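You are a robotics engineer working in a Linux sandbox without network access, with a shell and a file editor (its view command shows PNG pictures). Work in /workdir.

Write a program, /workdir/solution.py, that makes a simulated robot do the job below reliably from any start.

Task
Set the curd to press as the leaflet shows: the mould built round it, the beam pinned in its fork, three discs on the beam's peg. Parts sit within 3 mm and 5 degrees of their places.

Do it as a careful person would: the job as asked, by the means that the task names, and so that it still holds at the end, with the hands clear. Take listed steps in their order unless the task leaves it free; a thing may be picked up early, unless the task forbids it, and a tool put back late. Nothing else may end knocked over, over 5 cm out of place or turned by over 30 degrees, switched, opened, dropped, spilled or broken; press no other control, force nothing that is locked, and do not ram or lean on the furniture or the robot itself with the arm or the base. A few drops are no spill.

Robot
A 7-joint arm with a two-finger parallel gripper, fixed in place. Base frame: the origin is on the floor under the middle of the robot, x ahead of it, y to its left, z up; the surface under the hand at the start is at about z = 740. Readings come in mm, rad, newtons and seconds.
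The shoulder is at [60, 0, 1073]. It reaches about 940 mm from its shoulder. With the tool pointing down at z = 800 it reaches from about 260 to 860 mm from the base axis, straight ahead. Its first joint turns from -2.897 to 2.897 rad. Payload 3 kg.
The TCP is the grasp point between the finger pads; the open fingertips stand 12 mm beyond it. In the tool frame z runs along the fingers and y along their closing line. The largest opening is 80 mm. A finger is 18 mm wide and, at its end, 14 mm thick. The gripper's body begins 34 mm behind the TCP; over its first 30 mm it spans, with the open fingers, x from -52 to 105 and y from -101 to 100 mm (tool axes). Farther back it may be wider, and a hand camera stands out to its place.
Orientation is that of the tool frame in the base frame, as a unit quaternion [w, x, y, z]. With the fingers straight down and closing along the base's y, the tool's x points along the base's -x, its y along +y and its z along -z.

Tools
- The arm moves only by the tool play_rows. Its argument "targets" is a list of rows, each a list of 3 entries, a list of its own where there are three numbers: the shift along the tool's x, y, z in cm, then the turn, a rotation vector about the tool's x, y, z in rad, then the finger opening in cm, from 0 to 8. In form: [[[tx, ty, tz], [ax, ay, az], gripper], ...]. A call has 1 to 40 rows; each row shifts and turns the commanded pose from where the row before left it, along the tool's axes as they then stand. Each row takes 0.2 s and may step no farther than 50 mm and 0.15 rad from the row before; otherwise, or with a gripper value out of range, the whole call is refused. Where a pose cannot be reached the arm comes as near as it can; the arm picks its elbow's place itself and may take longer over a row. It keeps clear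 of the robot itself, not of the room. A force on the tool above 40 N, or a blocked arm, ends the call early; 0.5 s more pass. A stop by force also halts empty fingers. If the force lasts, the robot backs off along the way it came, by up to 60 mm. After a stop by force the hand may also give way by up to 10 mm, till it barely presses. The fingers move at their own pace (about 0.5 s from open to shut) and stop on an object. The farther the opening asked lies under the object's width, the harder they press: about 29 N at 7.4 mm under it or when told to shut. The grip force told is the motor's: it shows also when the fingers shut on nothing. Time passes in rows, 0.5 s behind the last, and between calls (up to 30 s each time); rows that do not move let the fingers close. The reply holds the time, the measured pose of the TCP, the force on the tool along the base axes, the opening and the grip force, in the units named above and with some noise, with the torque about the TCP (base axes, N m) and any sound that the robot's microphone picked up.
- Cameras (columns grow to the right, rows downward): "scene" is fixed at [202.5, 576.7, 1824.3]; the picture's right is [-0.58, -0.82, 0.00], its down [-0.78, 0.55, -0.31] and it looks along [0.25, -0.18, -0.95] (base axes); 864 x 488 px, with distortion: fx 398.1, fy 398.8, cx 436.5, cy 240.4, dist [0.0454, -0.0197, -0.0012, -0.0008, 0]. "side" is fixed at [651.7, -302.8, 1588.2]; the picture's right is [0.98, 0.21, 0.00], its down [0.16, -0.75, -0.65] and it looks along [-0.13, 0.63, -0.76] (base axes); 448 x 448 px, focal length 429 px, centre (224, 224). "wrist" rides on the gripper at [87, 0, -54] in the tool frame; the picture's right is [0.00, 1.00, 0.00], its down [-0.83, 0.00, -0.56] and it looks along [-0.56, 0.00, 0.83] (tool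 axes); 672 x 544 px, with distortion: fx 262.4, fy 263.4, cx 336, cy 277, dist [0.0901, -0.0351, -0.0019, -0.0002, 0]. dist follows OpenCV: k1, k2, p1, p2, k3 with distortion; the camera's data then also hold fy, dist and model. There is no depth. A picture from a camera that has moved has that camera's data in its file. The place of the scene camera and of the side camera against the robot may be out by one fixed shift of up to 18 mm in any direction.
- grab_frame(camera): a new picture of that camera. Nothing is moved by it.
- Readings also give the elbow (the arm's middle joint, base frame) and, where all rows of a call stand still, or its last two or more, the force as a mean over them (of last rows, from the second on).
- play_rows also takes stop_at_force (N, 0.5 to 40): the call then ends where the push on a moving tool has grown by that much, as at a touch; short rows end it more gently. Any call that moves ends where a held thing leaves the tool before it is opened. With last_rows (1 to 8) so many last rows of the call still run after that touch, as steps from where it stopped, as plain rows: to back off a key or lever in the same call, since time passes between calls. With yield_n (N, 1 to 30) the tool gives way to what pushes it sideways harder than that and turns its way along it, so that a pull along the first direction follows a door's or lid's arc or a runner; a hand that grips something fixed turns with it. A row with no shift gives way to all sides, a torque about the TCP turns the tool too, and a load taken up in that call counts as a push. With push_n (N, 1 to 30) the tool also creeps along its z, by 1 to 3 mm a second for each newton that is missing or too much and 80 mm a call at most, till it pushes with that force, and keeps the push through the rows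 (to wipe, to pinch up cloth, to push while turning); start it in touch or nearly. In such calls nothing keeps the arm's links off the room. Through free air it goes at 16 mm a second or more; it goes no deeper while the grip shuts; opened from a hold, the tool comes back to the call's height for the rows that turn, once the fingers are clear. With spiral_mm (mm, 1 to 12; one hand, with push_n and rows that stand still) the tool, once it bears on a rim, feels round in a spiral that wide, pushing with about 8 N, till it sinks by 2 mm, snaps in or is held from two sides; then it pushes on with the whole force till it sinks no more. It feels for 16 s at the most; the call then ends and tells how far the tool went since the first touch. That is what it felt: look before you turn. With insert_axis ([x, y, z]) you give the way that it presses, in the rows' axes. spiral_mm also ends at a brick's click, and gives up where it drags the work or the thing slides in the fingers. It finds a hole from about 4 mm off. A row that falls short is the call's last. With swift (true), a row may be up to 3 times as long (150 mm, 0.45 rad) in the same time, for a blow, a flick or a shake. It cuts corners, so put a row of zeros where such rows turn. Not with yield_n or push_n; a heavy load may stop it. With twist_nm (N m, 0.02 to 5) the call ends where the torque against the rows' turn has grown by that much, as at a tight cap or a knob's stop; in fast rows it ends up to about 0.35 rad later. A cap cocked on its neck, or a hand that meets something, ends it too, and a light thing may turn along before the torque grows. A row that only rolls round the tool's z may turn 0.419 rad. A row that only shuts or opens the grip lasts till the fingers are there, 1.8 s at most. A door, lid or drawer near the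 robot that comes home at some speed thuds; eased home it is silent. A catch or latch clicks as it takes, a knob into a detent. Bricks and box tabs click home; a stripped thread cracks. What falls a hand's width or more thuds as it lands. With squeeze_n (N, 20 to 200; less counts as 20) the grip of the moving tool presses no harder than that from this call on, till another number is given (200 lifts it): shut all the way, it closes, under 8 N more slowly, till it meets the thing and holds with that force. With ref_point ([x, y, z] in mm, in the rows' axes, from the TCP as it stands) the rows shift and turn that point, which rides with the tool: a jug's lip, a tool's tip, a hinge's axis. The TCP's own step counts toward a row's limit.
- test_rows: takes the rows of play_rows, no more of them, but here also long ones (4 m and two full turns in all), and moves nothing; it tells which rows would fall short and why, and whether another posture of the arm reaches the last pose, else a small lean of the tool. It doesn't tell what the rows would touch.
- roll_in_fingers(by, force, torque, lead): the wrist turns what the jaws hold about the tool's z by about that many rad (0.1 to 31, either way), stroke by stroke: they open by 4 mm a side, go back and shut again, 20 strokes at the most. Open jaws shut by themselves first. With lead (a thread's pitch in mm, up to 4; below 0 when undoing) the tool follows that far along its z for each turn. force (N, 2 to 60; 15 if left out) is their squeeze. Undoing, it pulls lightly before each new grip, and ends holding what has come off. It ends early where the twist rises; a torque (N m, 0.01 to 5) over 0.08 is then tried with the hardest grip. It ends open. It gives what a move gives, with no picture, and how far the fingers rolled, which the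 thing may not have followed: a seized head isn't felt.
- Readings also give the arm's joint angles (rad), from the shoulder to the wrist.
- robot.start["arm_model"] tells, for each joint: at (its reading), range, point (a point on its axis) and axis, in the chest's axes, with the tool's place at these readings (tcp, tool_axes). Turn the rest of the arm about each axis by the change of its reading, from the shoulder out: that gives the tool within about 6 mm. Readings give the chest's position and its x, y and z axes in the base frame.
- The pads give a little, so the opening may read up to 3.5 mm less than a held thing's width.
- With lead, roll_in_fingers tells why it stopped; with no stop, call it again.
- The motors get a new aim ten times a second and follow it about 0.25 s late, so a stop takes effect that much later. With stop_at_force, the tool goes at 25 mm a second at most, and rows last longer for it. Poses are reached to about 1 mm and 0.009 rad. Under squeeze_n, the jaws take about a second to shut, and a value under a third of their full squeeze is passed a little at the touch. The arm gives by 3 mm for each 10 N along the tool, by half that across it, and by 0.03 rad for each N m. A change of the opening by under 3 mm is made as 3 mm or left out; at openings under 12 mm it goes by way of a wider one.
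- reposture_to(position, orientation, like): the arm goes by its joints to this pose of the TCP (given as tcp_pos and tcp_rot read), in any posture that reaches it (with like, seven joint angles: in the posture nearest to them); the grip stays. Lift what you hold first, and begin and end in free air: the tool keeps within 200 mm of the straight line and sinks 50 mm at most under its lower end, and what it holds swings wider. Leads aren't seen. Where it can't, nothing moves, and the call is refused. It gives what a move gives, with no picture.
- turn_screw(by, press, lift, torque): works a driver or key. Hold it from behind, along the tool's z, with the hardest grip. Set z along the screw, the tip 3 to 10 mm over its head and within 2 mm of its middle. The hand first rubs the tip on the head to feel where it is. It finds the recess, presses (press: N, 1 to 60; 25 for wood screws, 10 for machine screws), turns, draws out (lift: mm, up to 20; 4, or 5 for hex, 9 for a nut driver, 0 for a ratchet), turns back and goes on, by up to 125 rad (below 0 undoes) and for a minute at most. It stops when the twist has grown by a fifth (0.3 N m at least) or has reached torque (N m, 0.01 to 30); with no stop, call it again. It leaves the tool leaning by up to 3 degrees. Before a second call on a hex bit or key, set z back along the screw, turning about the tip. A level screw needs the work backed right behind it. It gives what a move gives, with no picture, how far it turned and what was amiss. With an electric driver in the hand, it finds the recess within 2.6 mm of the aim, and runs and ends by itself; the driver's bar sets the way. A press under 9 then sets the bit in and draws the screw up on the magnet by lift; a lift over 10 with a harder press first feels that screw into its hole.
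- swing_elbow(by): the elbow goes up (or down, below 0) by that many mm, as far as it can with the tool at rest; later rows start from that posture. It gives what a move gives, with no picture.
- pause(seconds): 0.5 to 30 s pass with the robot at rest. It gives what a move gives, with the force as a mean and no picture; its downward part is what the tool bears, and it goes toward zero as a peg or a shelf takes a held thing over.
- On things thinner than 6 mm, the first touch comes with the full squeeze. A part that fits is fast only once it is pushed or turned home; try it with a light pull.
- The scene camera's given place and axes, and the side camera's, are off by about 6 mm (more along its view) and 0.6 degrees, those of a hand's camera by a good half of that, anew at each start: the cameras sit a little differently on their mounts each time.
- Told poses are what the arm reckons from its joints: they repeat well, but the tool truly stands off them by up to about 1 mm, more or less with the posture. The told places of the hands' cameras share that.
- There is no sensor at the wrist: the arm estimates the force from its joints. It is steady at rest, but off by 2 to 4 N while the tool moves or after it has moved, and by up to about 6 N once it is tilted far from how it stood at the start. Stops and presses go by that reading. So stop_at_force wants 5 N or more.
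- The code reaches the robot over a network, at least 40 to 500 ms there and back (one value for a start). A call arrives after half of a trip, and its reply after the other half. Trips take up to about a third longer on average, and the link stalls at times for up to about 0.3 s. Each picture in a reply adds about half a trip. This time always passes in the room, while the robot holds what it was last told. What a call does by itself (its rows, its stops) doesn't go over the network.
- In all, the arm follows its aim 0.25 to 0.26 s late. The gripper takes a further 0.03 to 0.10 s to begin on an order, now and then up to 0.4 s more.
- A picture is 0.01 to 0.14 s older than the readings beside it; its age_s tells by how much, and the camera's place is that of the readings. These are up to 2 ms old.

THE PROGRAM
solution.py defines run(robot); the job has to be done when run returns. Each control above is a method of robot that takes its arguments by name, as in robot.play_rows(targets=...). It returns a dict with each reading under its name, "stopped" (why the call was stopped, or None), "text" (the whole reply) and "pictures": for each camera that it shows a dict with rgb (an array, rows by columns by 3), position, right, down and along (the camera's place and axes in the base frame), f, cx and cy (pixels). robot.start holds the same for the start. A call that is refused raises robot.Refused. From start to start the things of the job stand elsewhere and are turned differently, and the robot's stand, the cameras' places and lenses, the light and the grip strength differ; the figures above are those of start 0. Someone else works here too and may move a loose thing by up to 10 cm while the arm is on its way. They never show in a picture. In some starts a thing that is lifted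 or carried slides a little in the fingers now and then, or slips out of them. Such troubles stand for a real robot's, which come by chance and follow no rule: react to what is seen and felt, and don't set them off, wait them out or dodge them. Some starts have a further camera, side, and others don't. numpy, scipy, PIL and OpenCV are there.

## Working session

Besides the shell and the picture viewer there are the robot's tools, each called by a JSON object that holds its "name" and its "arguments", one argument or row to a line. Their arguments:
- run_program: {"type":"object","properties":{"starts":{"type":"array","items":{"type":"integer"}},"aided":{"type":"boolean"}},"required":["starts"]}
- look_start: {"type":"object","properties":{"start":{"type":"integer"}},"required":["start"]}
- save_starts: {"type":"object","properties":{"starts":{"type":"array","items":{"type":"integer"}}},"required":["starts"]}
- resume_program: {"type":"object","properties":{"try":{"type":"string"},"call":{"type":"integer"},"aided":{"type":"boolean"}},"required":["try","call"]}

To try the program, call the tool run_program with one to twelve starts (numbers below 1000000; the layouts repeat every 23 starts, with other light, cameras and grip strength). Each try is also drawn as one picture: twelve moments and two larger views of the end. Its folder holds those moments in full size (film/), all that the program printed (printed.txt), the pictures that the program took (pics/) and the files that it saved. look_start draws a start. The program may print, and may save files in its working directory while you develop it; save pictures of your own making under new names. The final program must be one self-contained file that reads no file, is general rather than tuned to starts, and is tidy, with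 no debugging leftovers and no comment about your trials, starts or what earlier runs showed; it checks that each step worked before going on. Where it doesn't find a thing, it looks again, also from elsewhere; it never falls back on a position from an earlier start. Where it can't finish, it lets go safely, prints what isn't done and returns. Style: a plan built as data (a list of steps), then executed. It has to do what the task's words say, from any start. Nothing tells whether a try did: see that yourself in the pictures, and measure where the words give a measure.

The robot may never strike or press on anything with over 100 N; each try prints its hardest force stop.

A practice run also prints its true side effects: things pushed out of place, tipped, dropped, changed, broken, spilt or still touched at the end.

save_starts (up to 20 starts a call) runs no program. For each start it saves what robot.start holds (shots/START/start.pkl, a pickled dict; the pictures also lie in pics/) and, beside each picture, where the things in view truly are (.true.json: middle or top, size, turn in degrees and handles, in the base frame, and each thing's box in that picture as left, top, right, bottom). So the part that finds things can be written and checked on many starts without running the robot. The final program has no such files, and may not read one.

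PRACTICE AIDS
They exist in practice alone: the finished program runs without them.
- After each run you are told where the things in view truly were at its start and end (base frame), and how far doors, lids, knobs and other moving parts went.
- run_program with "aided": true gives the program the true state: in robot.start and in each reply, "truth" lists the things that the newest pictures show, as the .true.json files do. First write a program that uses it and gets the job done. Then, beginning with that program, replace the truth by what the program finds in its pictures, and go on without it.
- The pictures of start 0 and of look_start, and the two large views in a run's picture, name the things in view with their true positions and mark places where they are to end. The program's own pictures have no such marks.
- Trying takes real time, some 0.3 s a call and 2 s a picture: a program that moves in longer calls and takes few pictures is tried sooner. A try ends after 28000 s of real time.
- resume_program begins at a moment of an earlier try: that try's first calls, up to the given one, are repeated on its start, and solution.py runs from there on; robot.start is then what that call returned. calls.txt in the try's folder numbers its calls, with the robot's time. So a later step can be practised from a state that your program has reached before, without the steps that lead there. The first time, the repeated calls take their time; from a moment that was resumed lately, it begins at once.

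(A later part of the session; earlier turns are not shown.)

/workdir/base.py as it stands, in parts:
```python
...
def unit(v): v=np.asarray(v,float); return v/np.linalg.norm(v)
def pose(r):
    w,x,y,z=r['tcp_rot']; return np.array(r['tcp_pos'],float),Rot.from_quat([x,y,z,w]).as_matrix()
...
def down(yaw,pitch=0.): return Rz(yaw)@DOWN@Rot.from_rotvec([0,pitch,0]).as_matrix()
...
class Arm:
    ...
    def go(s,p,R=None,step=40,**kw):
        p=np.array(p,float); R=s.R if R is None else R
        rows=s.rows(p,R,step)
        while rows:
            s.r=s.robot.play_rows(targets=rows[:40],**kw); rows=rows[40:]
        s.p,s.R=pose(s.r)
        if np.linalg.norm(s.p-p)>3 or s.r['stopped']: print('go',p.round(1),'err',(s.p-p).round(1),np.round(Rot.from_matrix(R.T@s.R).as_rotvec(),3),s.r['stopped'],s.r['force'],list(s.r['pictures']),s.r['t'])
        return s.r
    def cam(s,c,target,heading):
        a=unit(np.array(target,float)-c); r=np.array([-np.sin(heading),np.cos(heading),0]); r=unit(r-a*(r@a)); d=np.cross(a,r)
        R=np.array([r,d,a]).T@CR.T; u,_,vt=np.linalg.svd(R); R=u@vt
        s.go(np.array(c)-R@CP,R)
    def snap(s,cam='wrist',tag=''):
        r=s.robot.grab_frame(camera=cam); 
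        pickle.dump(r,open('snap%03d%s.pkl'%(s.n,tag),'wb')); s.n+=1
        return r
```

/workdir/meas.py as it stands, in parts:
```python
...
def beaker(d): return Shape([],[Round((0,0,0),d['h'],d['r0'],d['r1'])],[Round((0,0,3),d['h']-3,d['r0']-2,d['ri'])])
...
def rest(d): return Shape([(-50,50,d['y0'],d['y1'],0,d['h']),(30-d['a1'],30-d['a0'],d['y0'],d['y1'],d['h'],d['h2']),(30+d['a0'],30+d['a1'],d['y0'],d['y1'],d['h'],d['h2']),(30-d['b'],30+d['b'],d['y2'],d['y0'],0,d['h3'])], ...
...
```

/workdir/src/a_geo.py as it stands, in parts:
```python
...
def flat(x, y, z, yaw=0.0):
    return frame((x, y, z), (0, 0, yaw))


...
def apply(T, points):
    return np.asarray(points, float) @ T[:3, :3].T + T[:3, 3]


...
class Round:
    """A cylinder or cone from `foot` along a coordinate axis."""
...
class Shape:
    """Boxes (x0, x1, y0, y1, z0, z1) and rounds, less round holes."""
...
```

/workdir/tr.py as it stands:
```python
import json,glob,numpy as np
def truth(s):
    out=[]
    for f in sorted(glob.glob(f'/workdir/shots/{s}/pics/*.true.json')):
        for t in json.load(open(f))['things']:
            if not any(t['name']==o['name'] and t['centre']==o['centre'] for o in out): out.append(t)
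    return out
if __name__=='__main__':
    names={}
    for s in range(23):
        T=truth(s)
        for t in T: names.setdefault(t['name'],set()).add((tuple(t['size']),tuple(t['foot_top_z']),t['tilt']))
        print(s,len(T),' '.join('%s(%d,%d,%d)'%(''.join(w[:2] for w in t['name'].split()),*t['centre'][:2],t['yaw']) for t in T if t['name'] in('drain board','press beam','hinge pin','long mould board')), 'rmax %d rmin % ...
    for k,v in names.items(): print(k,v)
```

View /workdir/v/a.png

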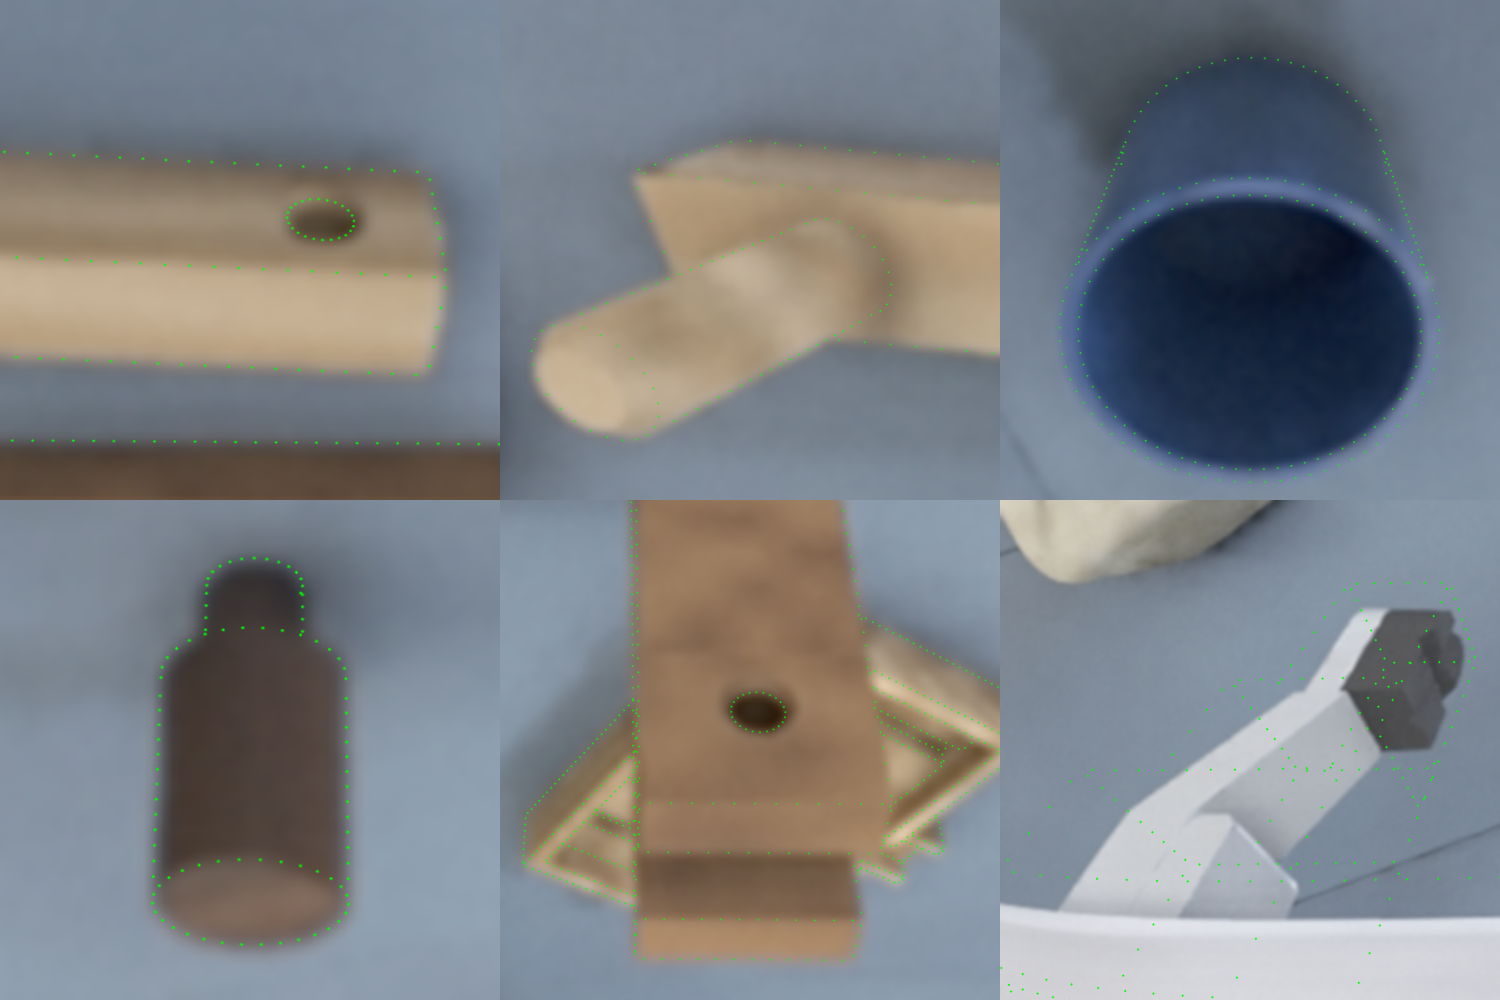

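```bash
cd /workdir; cat base.py > solution.py; cat >> solution.py <<'E'
def run(robot):
    A=Arm(robot)
    def touch(p0,p1,R,tag,hi=True):
        if hi:
            A.go([A.p[0],A.p[1],1010]); A.go([p0[0],p0[1],1010],R)
        A.go(p0,R,step=25); A.go(p0,R)
        rows=A.rows(np.array(p1,float),R,2.5)[:40]
        r=robot.play_rows(targets=rows,stop_at_force=5); A.p,A.R=pose(r); q=A.p.copy()
        A.go(q+unit(np.array(p0)-q)*8,R)
        return q,r
    for yaw in (0,np.pi):
        for g in (20,80):
            A.g=g; out=[]
            for d in (4,12,30,50):
                q,r=touch([480.5,250,909-d],[480.5,290,909-d],down(yaw),'',d==4); out.append((d,round(367.6-q[1],1),bool(r['stopped'])))
            print('yend',yaw,g,out)
    print(r['text'])
    A.g=20
    for ov in (3,10,25,50):
        out=[]
        for d in (4,15,35,55):
            q,r=touch([480.5+65,267+ov,909-d],[480.5+20,267+ov,909-d],down(0),'',d==4); out.append((d,round(q[0]-500.7,1),bool(r['stopped'])))
        print('+x',ov,out); out=[]
        for d in (4,15,35,55):
            q,r=touch([480.5-80,267+ov,909-d],[480.5-20,267+ov,909-d],down(0),'',d==4); out.append((d,round(460.3-q[0],1),bool(r['stopped'])))
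        print('-x',ov,out)
    for x in (-45,-35,-24,24,45,70,90,100):
        X=500.7+x if x>0 else 460.3+x
        q,r=touch([X,385,925],[X,385,850],down(0),''); print('under',x,round(q[2]-943,1),bool(r['stopped']))
    for y in (10,20,30,45):
        q,r=touch([480.5+80,367.6-y,925],[480.5+80,367.6-y,850],down(0),''); print('cam y',y,round(q[2]-943,1),bool(r['stopped']))
    A.go([A.p[0],A.p[1],1050]); A.go([450,100,1100],down(0))
E
```

```text
(no output)
```

{"name": "run_program", "arguments": {
  "starts": [15]
}}

```text
start 15: the program ran to its end; ended at 455 s after 290 calls; force stops 0; side effects: none; picture: runs/008_start15/film.png
truly, at the start (base frame, mm): whey beaker middle [630.0, 240.0, 762.0], turned 79.0 degrees; drain board middle [688.0, 426.0, 752.0], turned 148.0 degrees; short mould board middle [363.0, 506.0, 779.0], turned -14.0 degrees; short mould board middle [372.0, 543.0, 779.0], turned -14.0 degrees; curd bundle middle [525.0, -83.0, 762.0], turned -159.0 degrees; long mould board middle [382.0, 580.0, 776.0], turned -14.0 degrees; long mould board middle [391.0, 617.0, 776.0], turned -14.0 degrees; pressing board middle [456.0, -222.0, 755.0], turned -56.0 degrees; pressing peg middle [590.0, 75.0, 761.0], turned 134.0 degrees; press beam middle [306.0, 238.0, 774.0], turned -93.0 degrees; hinge pin middle [419.0, -125.0, 762.0], turned -92.0 degrees; iron disc middle [312.0, 5.0, 746.0], turned -104.0 degrees; iron disc middle [518.0, 70.0, 746.0], turned -103.0 degrees; iron disc middle [329.0, -176.0, 746.0], turned 62.0 degrees; board rack middle [377.0, 562.0, 750.0], turned -14.0 degrees
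truly, at the end (base frame, mm): whey beaker middle [630.0, 240.0, 762.0], turned 79.0 degrees; drain board middle [688.0, 426.0, 752.0], turned 148.0 degrees; short mould board middle [363.0, 506.0, 779.0], turned -14.0 degrees; short mould board middle [372.0, 543.0, 779.0], turned -14.0 degrees; curd bundle middle [525.0, -83.0, 762.0], turned -159.0 degrees; long mould board middle [382.0, 580.0, 776.0], turned -14.0 degrees; long mould board middle [391.0, 617.0, 776.0], turned -14.0 degrees; pressing board middle [456.0, -222.0, 755.0], turned -56.0 degrees; pressing peg middle [590.0, 75.0, 761.0], turned 134.0 degrees; press beam middle [306.0, 238.0, 774.0], turned -93.0 degrees; hinge pin middle [419.0, -125.0, 762.0], turned -92.0 degrees; iron disc middle [312.0, 5.0, 746.0], turned -104.0 degrees; iron disc middle [518.0, 70.0, 746.0], turned -103.0 degrees; iron disc middle [329.0, -176.0, 746.0], turned 62.0 degrees; pin rest middle [419.0, -95.0, 752.0], turned -92.0 degrees
yend 0 20 [(4, np.float64(96.5), True), (12, np.float64(101.2), True), (30, np.float64(102.2), True), (50, np.float64(102.0), True)]
yend 0 80 [(4, np.float64(95.9), True), (12, np.float64(101.1), True), (30, np.float64(101.4), True), (50, np.float64(102.1), True)]
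yend 3.141592653589793 20 [(4, np.float64(96.4), True), (12, np.float64(101.0), True), (30, np.float64(101.1), True), (50, np.float64(101.1), True)]
yend 3.141592653589793 80 [(4, np.float64(95.4), True), (12, np.float64(100.8), True), (30, np.float64(101.0), True), (50, np.float64(101.1), True)]
t: 93.9
tcp_pos: [479.7, 266.5, 858.7]
tcp_rot: [0.0, 1.0, 0.001, 0.002]
force: [-0.7, -1.4, 1.5]
moment: [0.09, -0.02, -0.02]
grip_width: 79.9
grasp_force: 0.1
joint angles: [0.539, 0.227, 0.026, 2.414, -0.014, 0.499, -2.567]
elbow: [189.0, 80.0, 1361.9]
joints allow a turn about the tool's z of: [5.411, -1.222]
chest position: [-0.1, 0.0, 1073.0]
chest axes: [[1.0, 0.0, 0.0001], [0.0, 1.0, 0.0001], [-0.0001, -0.0001, 1.0]]
stopped in row 9: the force on the tool changed by as much as was asked; the commanded pose now lies on the row's line, as far along as the tool got
+x 3 [(4, np.float64(9.1), True), (15, np.float64(15.5), True), (35, np.float64(16.5), True), (55, np.float64(16.1), True)]
-x 3 [(4, np.float64(-0.4), False), (15, np.float64(17.5), True), (35, np.float64(17.2), True), (55, np.float64(17.3), True)]
+x 10 [(4, np.float64(15.6), True), (15, np.float64(17.4), True), (35, np.float64(17.2), True), (55, np.float64(18.2), True)]
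-x 10 [(4, np.float64(17.8), True), (15, np.float64(17.2), True), (35, np.float64(17.6), True), (55, np.float64(18.5), True)]
+x 25 [(4, np.float64(17.2), True), (15, np.float64(17.2), True), (35, np.float64(17.3), True), (55, np.float64(17.7), True)]
-x 25 [(4, np.float64(17.4), True), (15, np.float64(17.8), True), (35, np.float64(18.2), True), (55, np.float64(18.1), True)]
+x 50 [(4, np.float64(17.5), True), (15, np.float64(18.0), True), (35, np.float64(18.1), True), (55, np.float64(17.7), True)]
-x 50 [(4, np.float64(18.8), True), (15, np.float64(18.3), True), (35, np.float64(18.0), True), (55, np.float64(18.3), True)]
under -45 -44.5 True
under -35 -44.5 True
under -24 -44.4 True
under 24 -73.9 True
under 45 -54.6 True
under 70 -56.7 True
under 90 -49.0 True
under 100 -56.8 True
cam y 10 -48.7 True
cam y 20 -92.5 False
cam y 30 -92.5 False
cam y 45 -92.8 False
```

```bash
cd /workdir; cat runs/008*/printed.txt | cut -c1-220 | head -30
```

```text
yend 0 20 [(4, np.float64(96.5), True), (12, np.float64(101.2), True), (30, np.float64(102.2), True), (50, np.float64(102.0), True)]
yend 0 80 [(4, np.float64(95.9), True), (12, np.float64(101.1), True), (30, np.float64(101.4), True), (50, np.float64(102.1), True)]
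yend 3.141592653589793 20 [(4, np.float64(96.4), True), (12, np.float64(101.0), True), (30, np.float64(101.1), True), (50, np.float64(101.1), True)]
yend 3.141592653589793 80 [(4, np.float64(95.4), True), (12, np.float64(100.8), True), (30, np.float64(101.0), True), (50, np.float64(101.1), True)]
t: 93.9
tcp_pos: [479.7, 266.5, 858.7]
tcp_rot: [0.0, 1.0, 0.001, 0.002]
force: [-0.7, -1.4, 1.5]
moment: [0.09, -0.02, -0.02]
grip_width: 79.9
grasp_force: 0.1
joint angles: [0.539, 0.227, 0.026, 2.414, -0.014, 0.499, -2.567]
elbow: [189.0, 80.0, 1361.9]
joints allow a turn about the tool's z of: [5.411, -1.222]
chest position: [-0.1, 0.0, 1073.0]
chest axes: [[1.0, 0.0, 0.0001], [0.0, 1.0, 0.0001], [-0.0001, -0.0001, 1.0]]
stopped in row 9: the force on the tool changed by as much as was asked; the commanded pose now lies on the row's line, as far along as the tool got
+x 3 [(4, np.float64(9.1), True), (15, np.float64(15.5), True), (35, np.float64(16.5), True), (55, np.float64(16.1), True)]
-x 3 [(4, np.float64(-0.4), False), (15, np.float64(17.5), True), (35, np.float64(17.2), True), (55, np.float64(17.3), True)]
+x 10 [(4, np.float64(15.6), True), (15, np.float64(17.4), True), (35, np.float64(17.2), True), (55, np.float64(18.2), True)]
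-x 10 [(4, np.float64(17.8), True), (15, np.float64(17.2), True), (35, np.float64(17.6), True), (55, np.float64(18.5), True)]
+x 25 [(4, np.float64(17.2), True), (15, np.float64(17.2), True), (35, np.float64(17.3), True), (55, np.float64(17.7), True)]
-x 25 [(4, np.float64(17.4), True), (15, np.float64(17.8), True), (35, np.float64(18.2), True), (55, np.float64(18.1), True)]
+x 50 [(4, np.float64(17.5), True), (15, np.float64(18.0), True), (35, np.float64(18.1), True), (55, np.float64(17.7), True)]
-x 50 [(4, np.float64(18.8), True), (15, np.float64(18.3), True), (35, np.float64(18.0), True), (55, np.float64(18.3), True)]
under -45 -44.5 True
under -35 -44.5 True
under -24 -44.4 True
under 24 -73.9 True
under 45 -54.6 True
```

```bash
cd /workdir; cat base.py > solution.py; cat >> solution.py <<'E'
def run(robot):
    A=Arm(robot)
    def dr(p,R,step=40,tag='',extra=0,**kw):
        p=np.array(p,float); rows=A.rows(p,R,step)+[[[0,0,0],[0,0,0],A.g/10]]*extra; r=robot.play_rows(targets=rows,**kw); A.p,A.R=p,R; q,Q=pose(r)
        print(tag,(q-p).round(1),(1000*Rot.from_matrix(Q@R.T).as_rotvec()).round(),r['force'],r['t'],np.round(r['joint angles'],2)[2]); return r,q,Q
    for p,y in (([450,100,1000],0),([550,0,950],1),([350,-100,950],2),([500,150,1000],3.2),([480,225,950],0)):
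        r,q,Q=dr(p,down(y),tag='dead')
    r=robot.pause(seconds=1); print('after pause',(pose(r)[0]-A.p).round(1))
    goal=np.array([480,225,920.])
    r,q,Q=dr(goal,down(0),step=5,tag='down')
    for i in range(4):
        r,q,Q=dr(A.p+(goal-q),down(0)@Q.T@A.R,tag='corr'); print('   goal err',(q-goal).round(1),(1000*Rot.from_matrix(Q@down(0).T).as_rotvec()).round())
    for d in ([0,0,-5],[0,0,-5],[0,0,-10],[0,0,-10],[.3,0,0],[.3,0,0],[.3,0,0],[.3,0,0],[-.3,0,0],[-.3,0,0],[-.3,0,0],[-.3,0,0],[0,.3,0],[0,.3,0],[0,.3,0],[0,-.3,0],[0,-.3,0],[0,-.3,0],[0,0,10],[0,0,-10]):
        goal=goal+d; q0=q; r,q,Q=dr(A.p+d,A.R,step=2,tag=str(d)); print('   moved',(q-q0).round(1),'goal err',(q-goal).round(1))
    dr([480,225,1000],down(0))
    for p,R in (([312,5,753],down(0)),([312,5,753],down(np.pi/2)),([312,5,753],down(np.pi)),([800,400,760],down(0))):
        rv=Rot.from_matrix(A.R.T@R).as_rotvec()
        t=robot.test_rows(targets=[[(A.R.T@(np.array(p)+[0,0,150]-A.p)/10).tolist(),rv.tolist(),8],[[0,0,15],[0,0,0],8]]); print({k:v for k,v in t.items()})
E
```

```text
(no output)
```

{"name": "run_program", "arguments": {
  "starts": [15]
}}

```text
start 15: the program ran to its end; ended at 43 s after 36 calls; force stops 0; side effects: none; picture: runs/009_start15/film.png
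truly, at the start (base frame, mm): whey beaker middle [630.0, 240.0, 762.0], turned 79.0 degrees; drain board middle [688.0, 426.0, 752.0], turned 148.0 degrees; short mould board middle [363.0, 506.0, 779.0], turned -14.0 degrees; short mould board middle [372.0, 543.0, 779.0], turned -14.0 degrees; curd bundle middle [525.0, -83.0, 762.0], turned -159.0 degrees; long mould board middle [382.0, 580.0, 776.0], turned -14.0 degrees; long mould board middle [391.0, 617.0, 776.0], turned -14.0 degrees; pressing board middle [456.0, -222.0, 755.0], turned -56.0 degrees; pressing peg middle [590.0, 75.0, 761.0], turned 134.0 degrees; press beam middle [306.0, 238.0, 774.0], turned -93.0 degrees; hinge pin middle [419.0, -125.0, 762.0], turned -92.0 degrees; iron disc middle [312.0, 5.0, 746.0], turned -104.0 degrees; iron disc middle [518.0, 70.0, 746.0], turned -103.0 degrees; iron disc middle [329.0, -176.0, 746.0], turned 62.0 degrees; board rack middle [377.0, 562.0, 750.0], turned -14.0 degrees
truly, at the end (base frame, mm): whey beaker middle [630.0, 240.0, 762.0], turned 79.0 degrees; drain board middle [688.0, 426.0, 752.0], turned 148.0 degrees; short mould board middle [363.0, 506.0, 779.0], turned -14.0 degrees; short mould board middle [372.0, 543.0, 779.0], turned -14.0 degrees; curd bundle middle [525.0, -83.0, 762.0], turned -159.0 degrees; long mould board middle [382.0, 580.0, 776.0], turned -14.0 degrees; long mould board middle [391.0, 617.0, 776.0], turned -14.0 degrees; pressing board middle [456.0, -222.0, 755.0], turned -56.0 degrees; pressing peg middle [590.0, 75.0, 761.0], turned 134.0 degrees; press beam middle [306.0, 238.0, 774.0], turned -93.0 degrees; hinge pin middle [419.0, -125.0, 762.0], turned -92.0 degrees; iron disc middle [312.0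, 5.0, 746.0], turned -104.0 degrees; iron disc middle [518.0, 70.0, 746.0], turned -103.0 degrees; iron disc middle [329.0, -176.0, 746.0], turned 62.0 degrees; leaflet middle [831.0, 86.0, 873.0], turned -80.0 degrees; pin rest middle [419.0, -95.0, 752.0], turned -92.0 degrees
 0] [ 0.3  0.2 -2.6] [0. 0. 2.] [-0.5, 0.4, 0.8] 33.8 -0.4
   moved [ 0.  -0.2 -0.2] goal err [ 0.7  0.7 -0.3]
[0, 0.3, 0] [ 0.3 -0.1 -2.5] [0. 0. 2.] [-0.5, 0.5, 0.8] 34.6 -0.4
   moved [0.  0.  0.1] goal err [ 0.7  0.4 -0.2]
[0, 0.3, 0] [ 0.3 -0.4 -2.5] [0. 0. 2.] [-0.5, 0.3, 0.8] 35.4 -0.4
   moved [0. 0. 0.] goal err [ 0.7  0.1 -0.2]
[0, 0.3, 0] [ 0.1 -0.  -2.6] [0. 0. 2.] [-1.0, -0.7, 0.9] 36.2 -0.4
   moved [-0.2  0.7 -0.1] goal err [ 0.5  0.5 -0.3]
[0, -0.3, 0] [ 0.1  0.3 -2.6] [0. 0. 2.] [-0.8, -0.5, 1.0] 37.0 -0.4
   moved [0. 0. 0.] goal err [ 0.5  0.8 -0.3]
[0, -0.3, 0] [ 0.4 -0.6 -2.2] [0. 0. 2.] [-0.7, -0.7, 0.9] 37.8 -0.4
   moved [ 0.3 -1.2  0.4] goal err [ 0.8 -0.1  0.1]
[0, -0.3, 0] [ 0.3 -0.2 -2.2] [0. 0. 2.] [-0.9, -0.7, 0.8] 38.6 -0.4
   moved [-0.1  0.1  0. ] goal err [0.7 0.3 0.1]
[0, 0, 10] [-0.1 -0.1 -2.6] [0. 0. 2.] [0.6, 0.7, 0.5] 40.2 -0.4
   moved [-0.4  0.1  9.6] goal err [ 0.3  0.4 -0.3]
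[0, 0, -10] [-0.1 -0.1 -2.6] [0. 0. 2.] [-0.1, 0.3, 1.2] 41.8 -0.4
   moved [  0.   0. -10.] goal err [ 0.3  0.4 -0.3]
 [-0.4 -0.8 -2. ] [0. 0. 4.] [0.3, 1.0, 0.2] 43.0 -0.39
{'stopped': None, 'text': "would fall short: row 1, 2 (row 1: the arm would meet the robot's body; short by 29.0 mm and 0.0 rad; another posture of the arm reaches the last pose)", 'would fall short': "row 1, 2 (row 1: the arm would meet the robot's body; short by 29.0 mm and 0.0 rad; another posture of the arm reaches the last pose)", 'pictures': {}}
{'stopped': None, 'text': "would fall short: row 1, 2 (row 1: the arm would meet the robot's body; short by 29.0 mm and 0.157 rad; another posture of the arm reaches the last pose)", 'would fall short': "row 1, 2 (row 1: the arm would meet the robot's body; short by 29.0 mm and 0.157 rad; another posture of the arm reaches the last pose)", 'pictures': {}}
{'stopped': None, 'text': "would fall short: row 1, 2 (row 1: the arm would meet the robot's body; short by 29.0 mm and 0.314 rad; another posture of the arm reaches the last pose)", 'would fall short': "row 1, 2 (row 1: the arm would meet the robot's body; short by 29.0 mm and 0.314 rad; another posture of the arm reaches the last pose)", 'pictures': {}}
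{'stopped': None, 'text': 'would fall short: row 1, 2 (row 1: the arm is stretched; short by 36.0 mm and 0.0 rad; no clear posture reaches the last pose from here)', 'would fall short': 'row 1, 2 (row 1: the arm is stretched; short by 36.0 mm and 0.0 rad; no clear posture reaches the last pose from here)', 'pictures': {}}
```

```bash
cd /workdir; head -40 runs/009*/printed.txt | cut -c1-150
```

```text
dead [-0.4 -0.9 -0.9] [2. 2. 2.] [-0.3, 0.1, -0.6] 1.8 -0.2
dead [-0.3 -0.1 -0.2] [-5.  4.  3.] [0.5, 1.2, -0.6] 4.2 -0.45
dead [-0.7 -0.1 -0.9] [ 1. -6.  3.] [-0.8, 1.3, 0.2] 6.6 -0.66
dead [-0.1  0.7 -1. ] [-4. -2.  6.] [0.2, 1.4, 0.6] 9.4 -0.64
dead [ 0.1  0.1 -2.3] [ 0.  0. -6.] [1.9, -1.2, -0.6] 15.4 -0.3
after pause [ 0.1  0.2 -2.3]
down [-0.3  0.1 -2.5] [0. 0. 2.] [0.1, 0.0, 0.3] 18.8 -0.3
corr [-0.5  0.3 -2.8] [0. 0. 4.] [0.2, 0.1, 0.6] 19.6 -0.3
   goal err [-0.2  0.2 -0.3] [0. 0. 2.]
corr [-0.3 -0.5 -2.1] [0. 0. 6.] [0.3, 0.6, 0.6] 20.3 -0.3
   goal err [ 0.2 -0.8  0.7] [0. 0. 2.]
corr [-0.4 -0.5 -2.3] [0. 0. 0.] [-0.4, 0.8, 0.3] 21.1 -0.3
   goal err [-0.1  0.  -0.2] [ 0.  0. -6.]
corr [-0.5 -0.6 -2.4] [0. 0. 2.] [-0.4, 0.9, -0.2] 21.9 -0.29
   goal err [-0.1 -0.1 -0.1] [0. 0. 2.]
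[0, 0, -5] [-0.4 -0.2 -2.7] [0. 0. 2.] [-0.8, 0.7, -0.1] 23.1 -0.29
   moved [ 0.1  0.4 -5.3] goal err [ 0.   0.3 -0.4]
[0, 0, -5] [-0.6 -0.2 -2.3] [0. 2. 2.] [-0.9, 0.4, -0.1] 24.3 -0.29
   moved [-0.2  0.  -4.6] goal err [-0.2  0.3  0. ]
[0, 0, -10] [-0.1 -0.1 -2.5] [0. 2. 2.] [0.0, 0.3, -1.0] 25.9 -0.29
   moved [  0.5   0.1 -10.2] goal err [ 0.3  0.4 -0.2]
[0, 0, -10] [-0.1 -0.  -2.2] [0. 0. 2.] [0.1, 0.6, 1.1] 27.5 -0.4
   moved [ 0.   0.1 -9.7] goal err [0.3 0.5 0.1]
[0.3, 0, 0] [-0.5 -0.  -2.2] [0. 0. 2.] [0.1, 0.6, 0.8] 28.3 -0.4
   moved [-0.1  0.   0. ] goal err [-0.1  0.5  0.1]
[0.3, 0, 0] [ 0.3 -0.  -2.4] [0. 2. 2.] [-0.8, 0.4, 0.8] 29.1 -0.4
   moved [ 1.1  0.  -0.2] goal err [ 0.7  0.5 -0.1]
[0.3, 0, 0] [-0.  -0.  -2.2] [0. 0. 2.] [-0.7, 0.6, 0.7] 29.9 -0.4
   moved [0.  0.  0.2] goal err [0.4 0.5 0.1]
[0.3, 0, 0] [-0.3 -0.  -2.2] [0. 0. 2.] [-0.9, 0.3, 1.0] 30.6 -0.4
   moved [0. 0. 0.] goal err [0.1 0.5 0.1]
[-0.3, 0, 0] [-0.  -0.  -2.2] [0. 0. 2.] [-0.8, 0.5, 1.0] 31.4 -0.4
   moved [0. 0. 0.] goal err [0.4 0.5 0.1]
[-0.3, 0, 0] [ 0.3 -0.  -2.2] [0. 0. 2.] [-0.6, 0.6, 0.9] 32.2 -0.4
   moved [0. 0. 0.] goal err [0.7 0.5 0.1]
[-0.3, 0, 0] [-0.   0.4 -2.4] [ 2. -0.  2.] [-0.3, 0.4, 0.8] 33.0 -0.4
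   moved [-0.6  0.4 -0.2] goal err [ 0.4  0.9 -0.1]
[-0.3, 0, 0] [ 0.3  0.2 -2.6] [0. 0. 2.] [-0.5, 0.4, 0.8] 33.8 -0.4
   moved [ 0.  -0.2 -0.2] goal err [ 0.7  0.7 -0.3]
[0, 0.3, 0] [ 0.3 -0.1 -2.5] [0. 0. 2.] [-0.5, 0.5, 0.8] 34.6 -0.4
```

```bash
cd /workdir
cat > src/b_parts.py <<'E'
# ---------------------------------------------------------------- the kit
# The press's frame has its origin on the table under the middle of the plinth, x from the post toward
# the discs and y away from the beaker. A part's frame is turned as the part lies in the finished press.


def both(box, axis):
    """A box and its mirror image."""
    mirror = list(box)
    mirror[2 * axis], mirror[2 * axis + 1] = -box[2 * axis + 1], -box[2 * axis]
    return [box, tuple(mirror)]


class Kind:
    """A sort of thing: shape, colour, the turns that leave it looking the same, and its height at rest."""

    def __init__(self, name, shape, colour, symmetry=1, lift=0.0):
        self.name, self.shape, self.colour, self.lift = name, shape, colour, lift
        self.round = symmetry is None
        self.symmetry = symmetry or 1


PLINTH_Z, RECESS_Y, RECESS_Z = 56.0, -93.6, 9.0
HINGE = np.array([-160.2, 0, 185.2])
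FORK_HALF, FORK_TOP = 20.3, 203.0
GROOVE_X, GROOVE_Z, FLOOR_Z, SLOT_Y = 49.0, 5.5, 12.2, 32.0
CURD_H, LID_H, SPIGOT_H, PEG_H, DISC_H = 44.0, 30.0, 12.5, 42.3, 12.0
BEAM_H, BEAM_HOLE, BEAM_PEG_X, BEAM_PEG_H = 21.8, np.array([-145.0, 0, 11.0]), 140.0, 45.5
PIN_HEAD, PIN_SHANK = 17.0, 45.0
RACK_SLOTS, RACK_FLOOR = (-57, -19, 19, 57), 6.0
CRADLE, REST_HOLE = flat(30, -25, 22), np.array([-25.0, 0, 18.0])

PRESS = Kind("press", Shape(
    [(-189.8, 100, -125, 70, 0, 13.8), (-81.8, 81.8, -61.8, 61.8, 13.8, PLINTH_Z),
     *both((76, 81.8, -61.8, 61.8, PLINTH_Z, 62.4), 0), (-76, 76, 56, 61.8, PLINTH_Z, 62.4),
     *both((20.5, 76, -61.8, -56, PLINTH_Z, 62.4), 0), (-178, -142.3, -FORK_HALF, FORK_HALF, 13.8, 172.5),
     *both((-178, -142.3, 8.7, FORK_HALF, 172.5, FORK_TOP), 1)],
    [Round((x, y, 13.8), 0.6, 3.8) for x in (-178, 90) for y in (-113, 58)],
    [Round((0, RECESS_Y, RECESS_Z), 13.8 - RECESS_Z, 23.7),
     Round(HINGE - (0, FORK_HALF, 0), 2 * FORK_HALF, 4.2, axis=1)], spacing=4.0), "oak")
BEAKER = Kind("beaker", Shape([], [Round((0, 0, 0), 44, 21.8, 26)], [Round((0, 0, 3), 41, 19.8, 23.5)]), "blue", None)
DRAIN = Kind("drain board", Shape(
    [(-75, 75, -55, 55, 0, GROOVE_Z), (-44.6, 44.6, -49, 49, GROOVE_Z, FLOOR_Z),
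     *both((53.4, 69, -49, 49, GROOVE_Z, FLOOR_Z), 0), *both((69, 75, -55, 55, GROOVE_Z, 24.2), 0),
     (-69, 69, 49, 55, GROOVE_Z, 24.2), *both((9, 69, -55, -49, GROOVE_Z, 24.2), 0),
     (-9, 9, -55, -49, GROOVE_Z, FLOOR_Z), (-9, 9, -77.8, -55, 4, 10.4),
     *both((9, 13, -77.8, -55, 4, 18.3), 0)]), "pine")
SHORT = Kind("short board", Shape(
    [(-45, 45, -4, 4, 0, 35.8), (-27.45, 27.45, -4, 4, 35.8, 66.2), *both((36.55, 45, -4, 4, 35.8, 66.2), 0)],
    spacing=2.0), "walnut", 2)
LONG = Kind("long board", Shape(
    [(-63, 63, -4, 4, 30, 59.3), (-44.5, 44.5, -4, 4, 0, 30), *both((53.5, 63, -4, 4, 0, 30), 0)],
    spacing=2.0), "pine", 2)
CURD = Kind("curd", Shape([(-41.5, 41.5, -24.5, 24.5, 0, 41.5)]), "cloth", 2)
LID = Kind("pressing board", Shape([(-44, 44, -27, 27, 0, 12)], [Round((0, 0, 12), LID_H - 12, 14)],
                                   [Round((0, 0, 16), LID_H - 16, 7.2)]), "pine", 2)
PEG = Kind("pressing peg", Shape([], [Round((0, 0, 0), SPIGOT_H, 5.8),
                                      Round((0, 0, SPIGOT_H), PEG_H - SPIGOT_H, 10.8)]), "walnut", None)
BEAM = Kind("beam", Shape([(-160, 160, -8, 8, 0, BEAM_H)],
                          [Round((BEAM_PEG_X, 0, BEAM_H), BEAM_PEG_H - 4, 5),
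                           Round((BEAM_PEG_X, 0, BEAM_H + BEAM_PEG_H - 4), 4, 4.9, 3.6)],
                          [Round(BEAM_HOLE - (0, 8, 0), 16, 4.3, axis=1)]), "pine")
PIN = Kind("hinge pin", Shape([], [Round((0, -PIN_HEAD, 0), PIN_HEAD, 9.4, axis=1),
                                   Round((0, 0, 0), PIN_SHANK - 3, 3.8, axis=1),
                                   Round((0, PIN_SHANK - 3, 0), 3, 3.7, 2.2, axis=1)]), "red")
DISC = Kind("disc", Shape([], [Round((0, 0, 0), DISC_H, 25.9)], [Round((0, 0, 0), DISC_H, 6)]), "iron", None)
RACK = Kind("board rack", Shape(
    [(-72, 72, -71.4, 71.4, 0, RACK_FLOOR), *both((64.3, 72, -71.4, 71.4, RACK_FLOOR, 19.3), 0),
     (-64.3, 64.3, -14.1, 14.1, RACK_FLOOR, 19.3), *both((-64.3, 64.3, 23.9, 52.1, RACK_FLOOR, 19.3), 1),
     *both((-64.3, 64.3, 61.9, 71.4, RACK_FLOOR, 19.3), 1)], spacing=4.0), "walnut", 2)
REST = Kind("pin rest", Shape(
    [(-50, 50, -22, 22, 0, 17.8), (21.2, 25.1, -22, 22, 17.8, 23.7), (34.9, 38.8, -22, 22, 17.8, 23.7),
     (25.3, 34.7, -43.7, -22, 0, 12.7)], [], [Round(REST_HOLE - (0, 0, 13), 12.8, 8)]), "walnut")


class Body:
    """A thing in the room with its believed pose."""

    def __init__(self, kind, pose):
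        self.kind, self.shape, self.pose = kind, kind.shape, pose
        self.fitted = False

    def __iter__(self):
        return iter((self.shape, self.pose))

    @property
    def middle(self):
        return apply(self.pose, self.shape.centre)


E
cat > collect.py <<'E'
def run(robot):
    A=Arm(robot)
    A.go([A.p[0],A.p[1],max(A.p[2],1090)])
    for az in (-25,5,35,65,95):
        a=np.radians(az); c=np.array([60+570*np.cos(a),570*np.sin(a),1140])
        A.cam(c,c-[0,0,400],a); A.snap()
E
cat base.py collect.py > solution.py
```

```text
(no output)
```

```bash
cd /workdir; python3 - <<'E'
from tr import *
R={}
for s in range(23):
    for t in truth(s): R.setdefault(t['name'],[]).append(np.hypot(t['centre'][0]-60,t['centre'][1]))
for k,v in R.items(): print(k,np.round(sorted(v)[:3]),np.round(sorted(v)[-4:]))
E
```

```text
whey beaker [498. 535. 536.] [762. 776. 782. 782.]
drain board [690. 732. 746.] [842. 867. 874. 887.]
short mould board [384. 393. 440.] [713. 734. 740. 744.]
curd bundle [472. 518. 565.] [797. 807. 808. 855.]
long mould board [406. 422. 455.] [779. 782. 798. 819.]
pressing board [418. 454. 484.] [832. 843. 861. 861.]
pressing peg [302. 399. 407.] [789. 803. 815. 819.]
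press beam [331. 342. 343.] [496. 521. 536. 542.]
hinge pin [380. 402. 476.] [715. 721. 747. 752.]
iron disc [252. 277. 317.] [765. 790. 795. 796.]
pin rest [381. 472. 576.] [576. 577. 602. 612.]
board rack [450. 645. 648.] [450. 645. 648. 686.]
```

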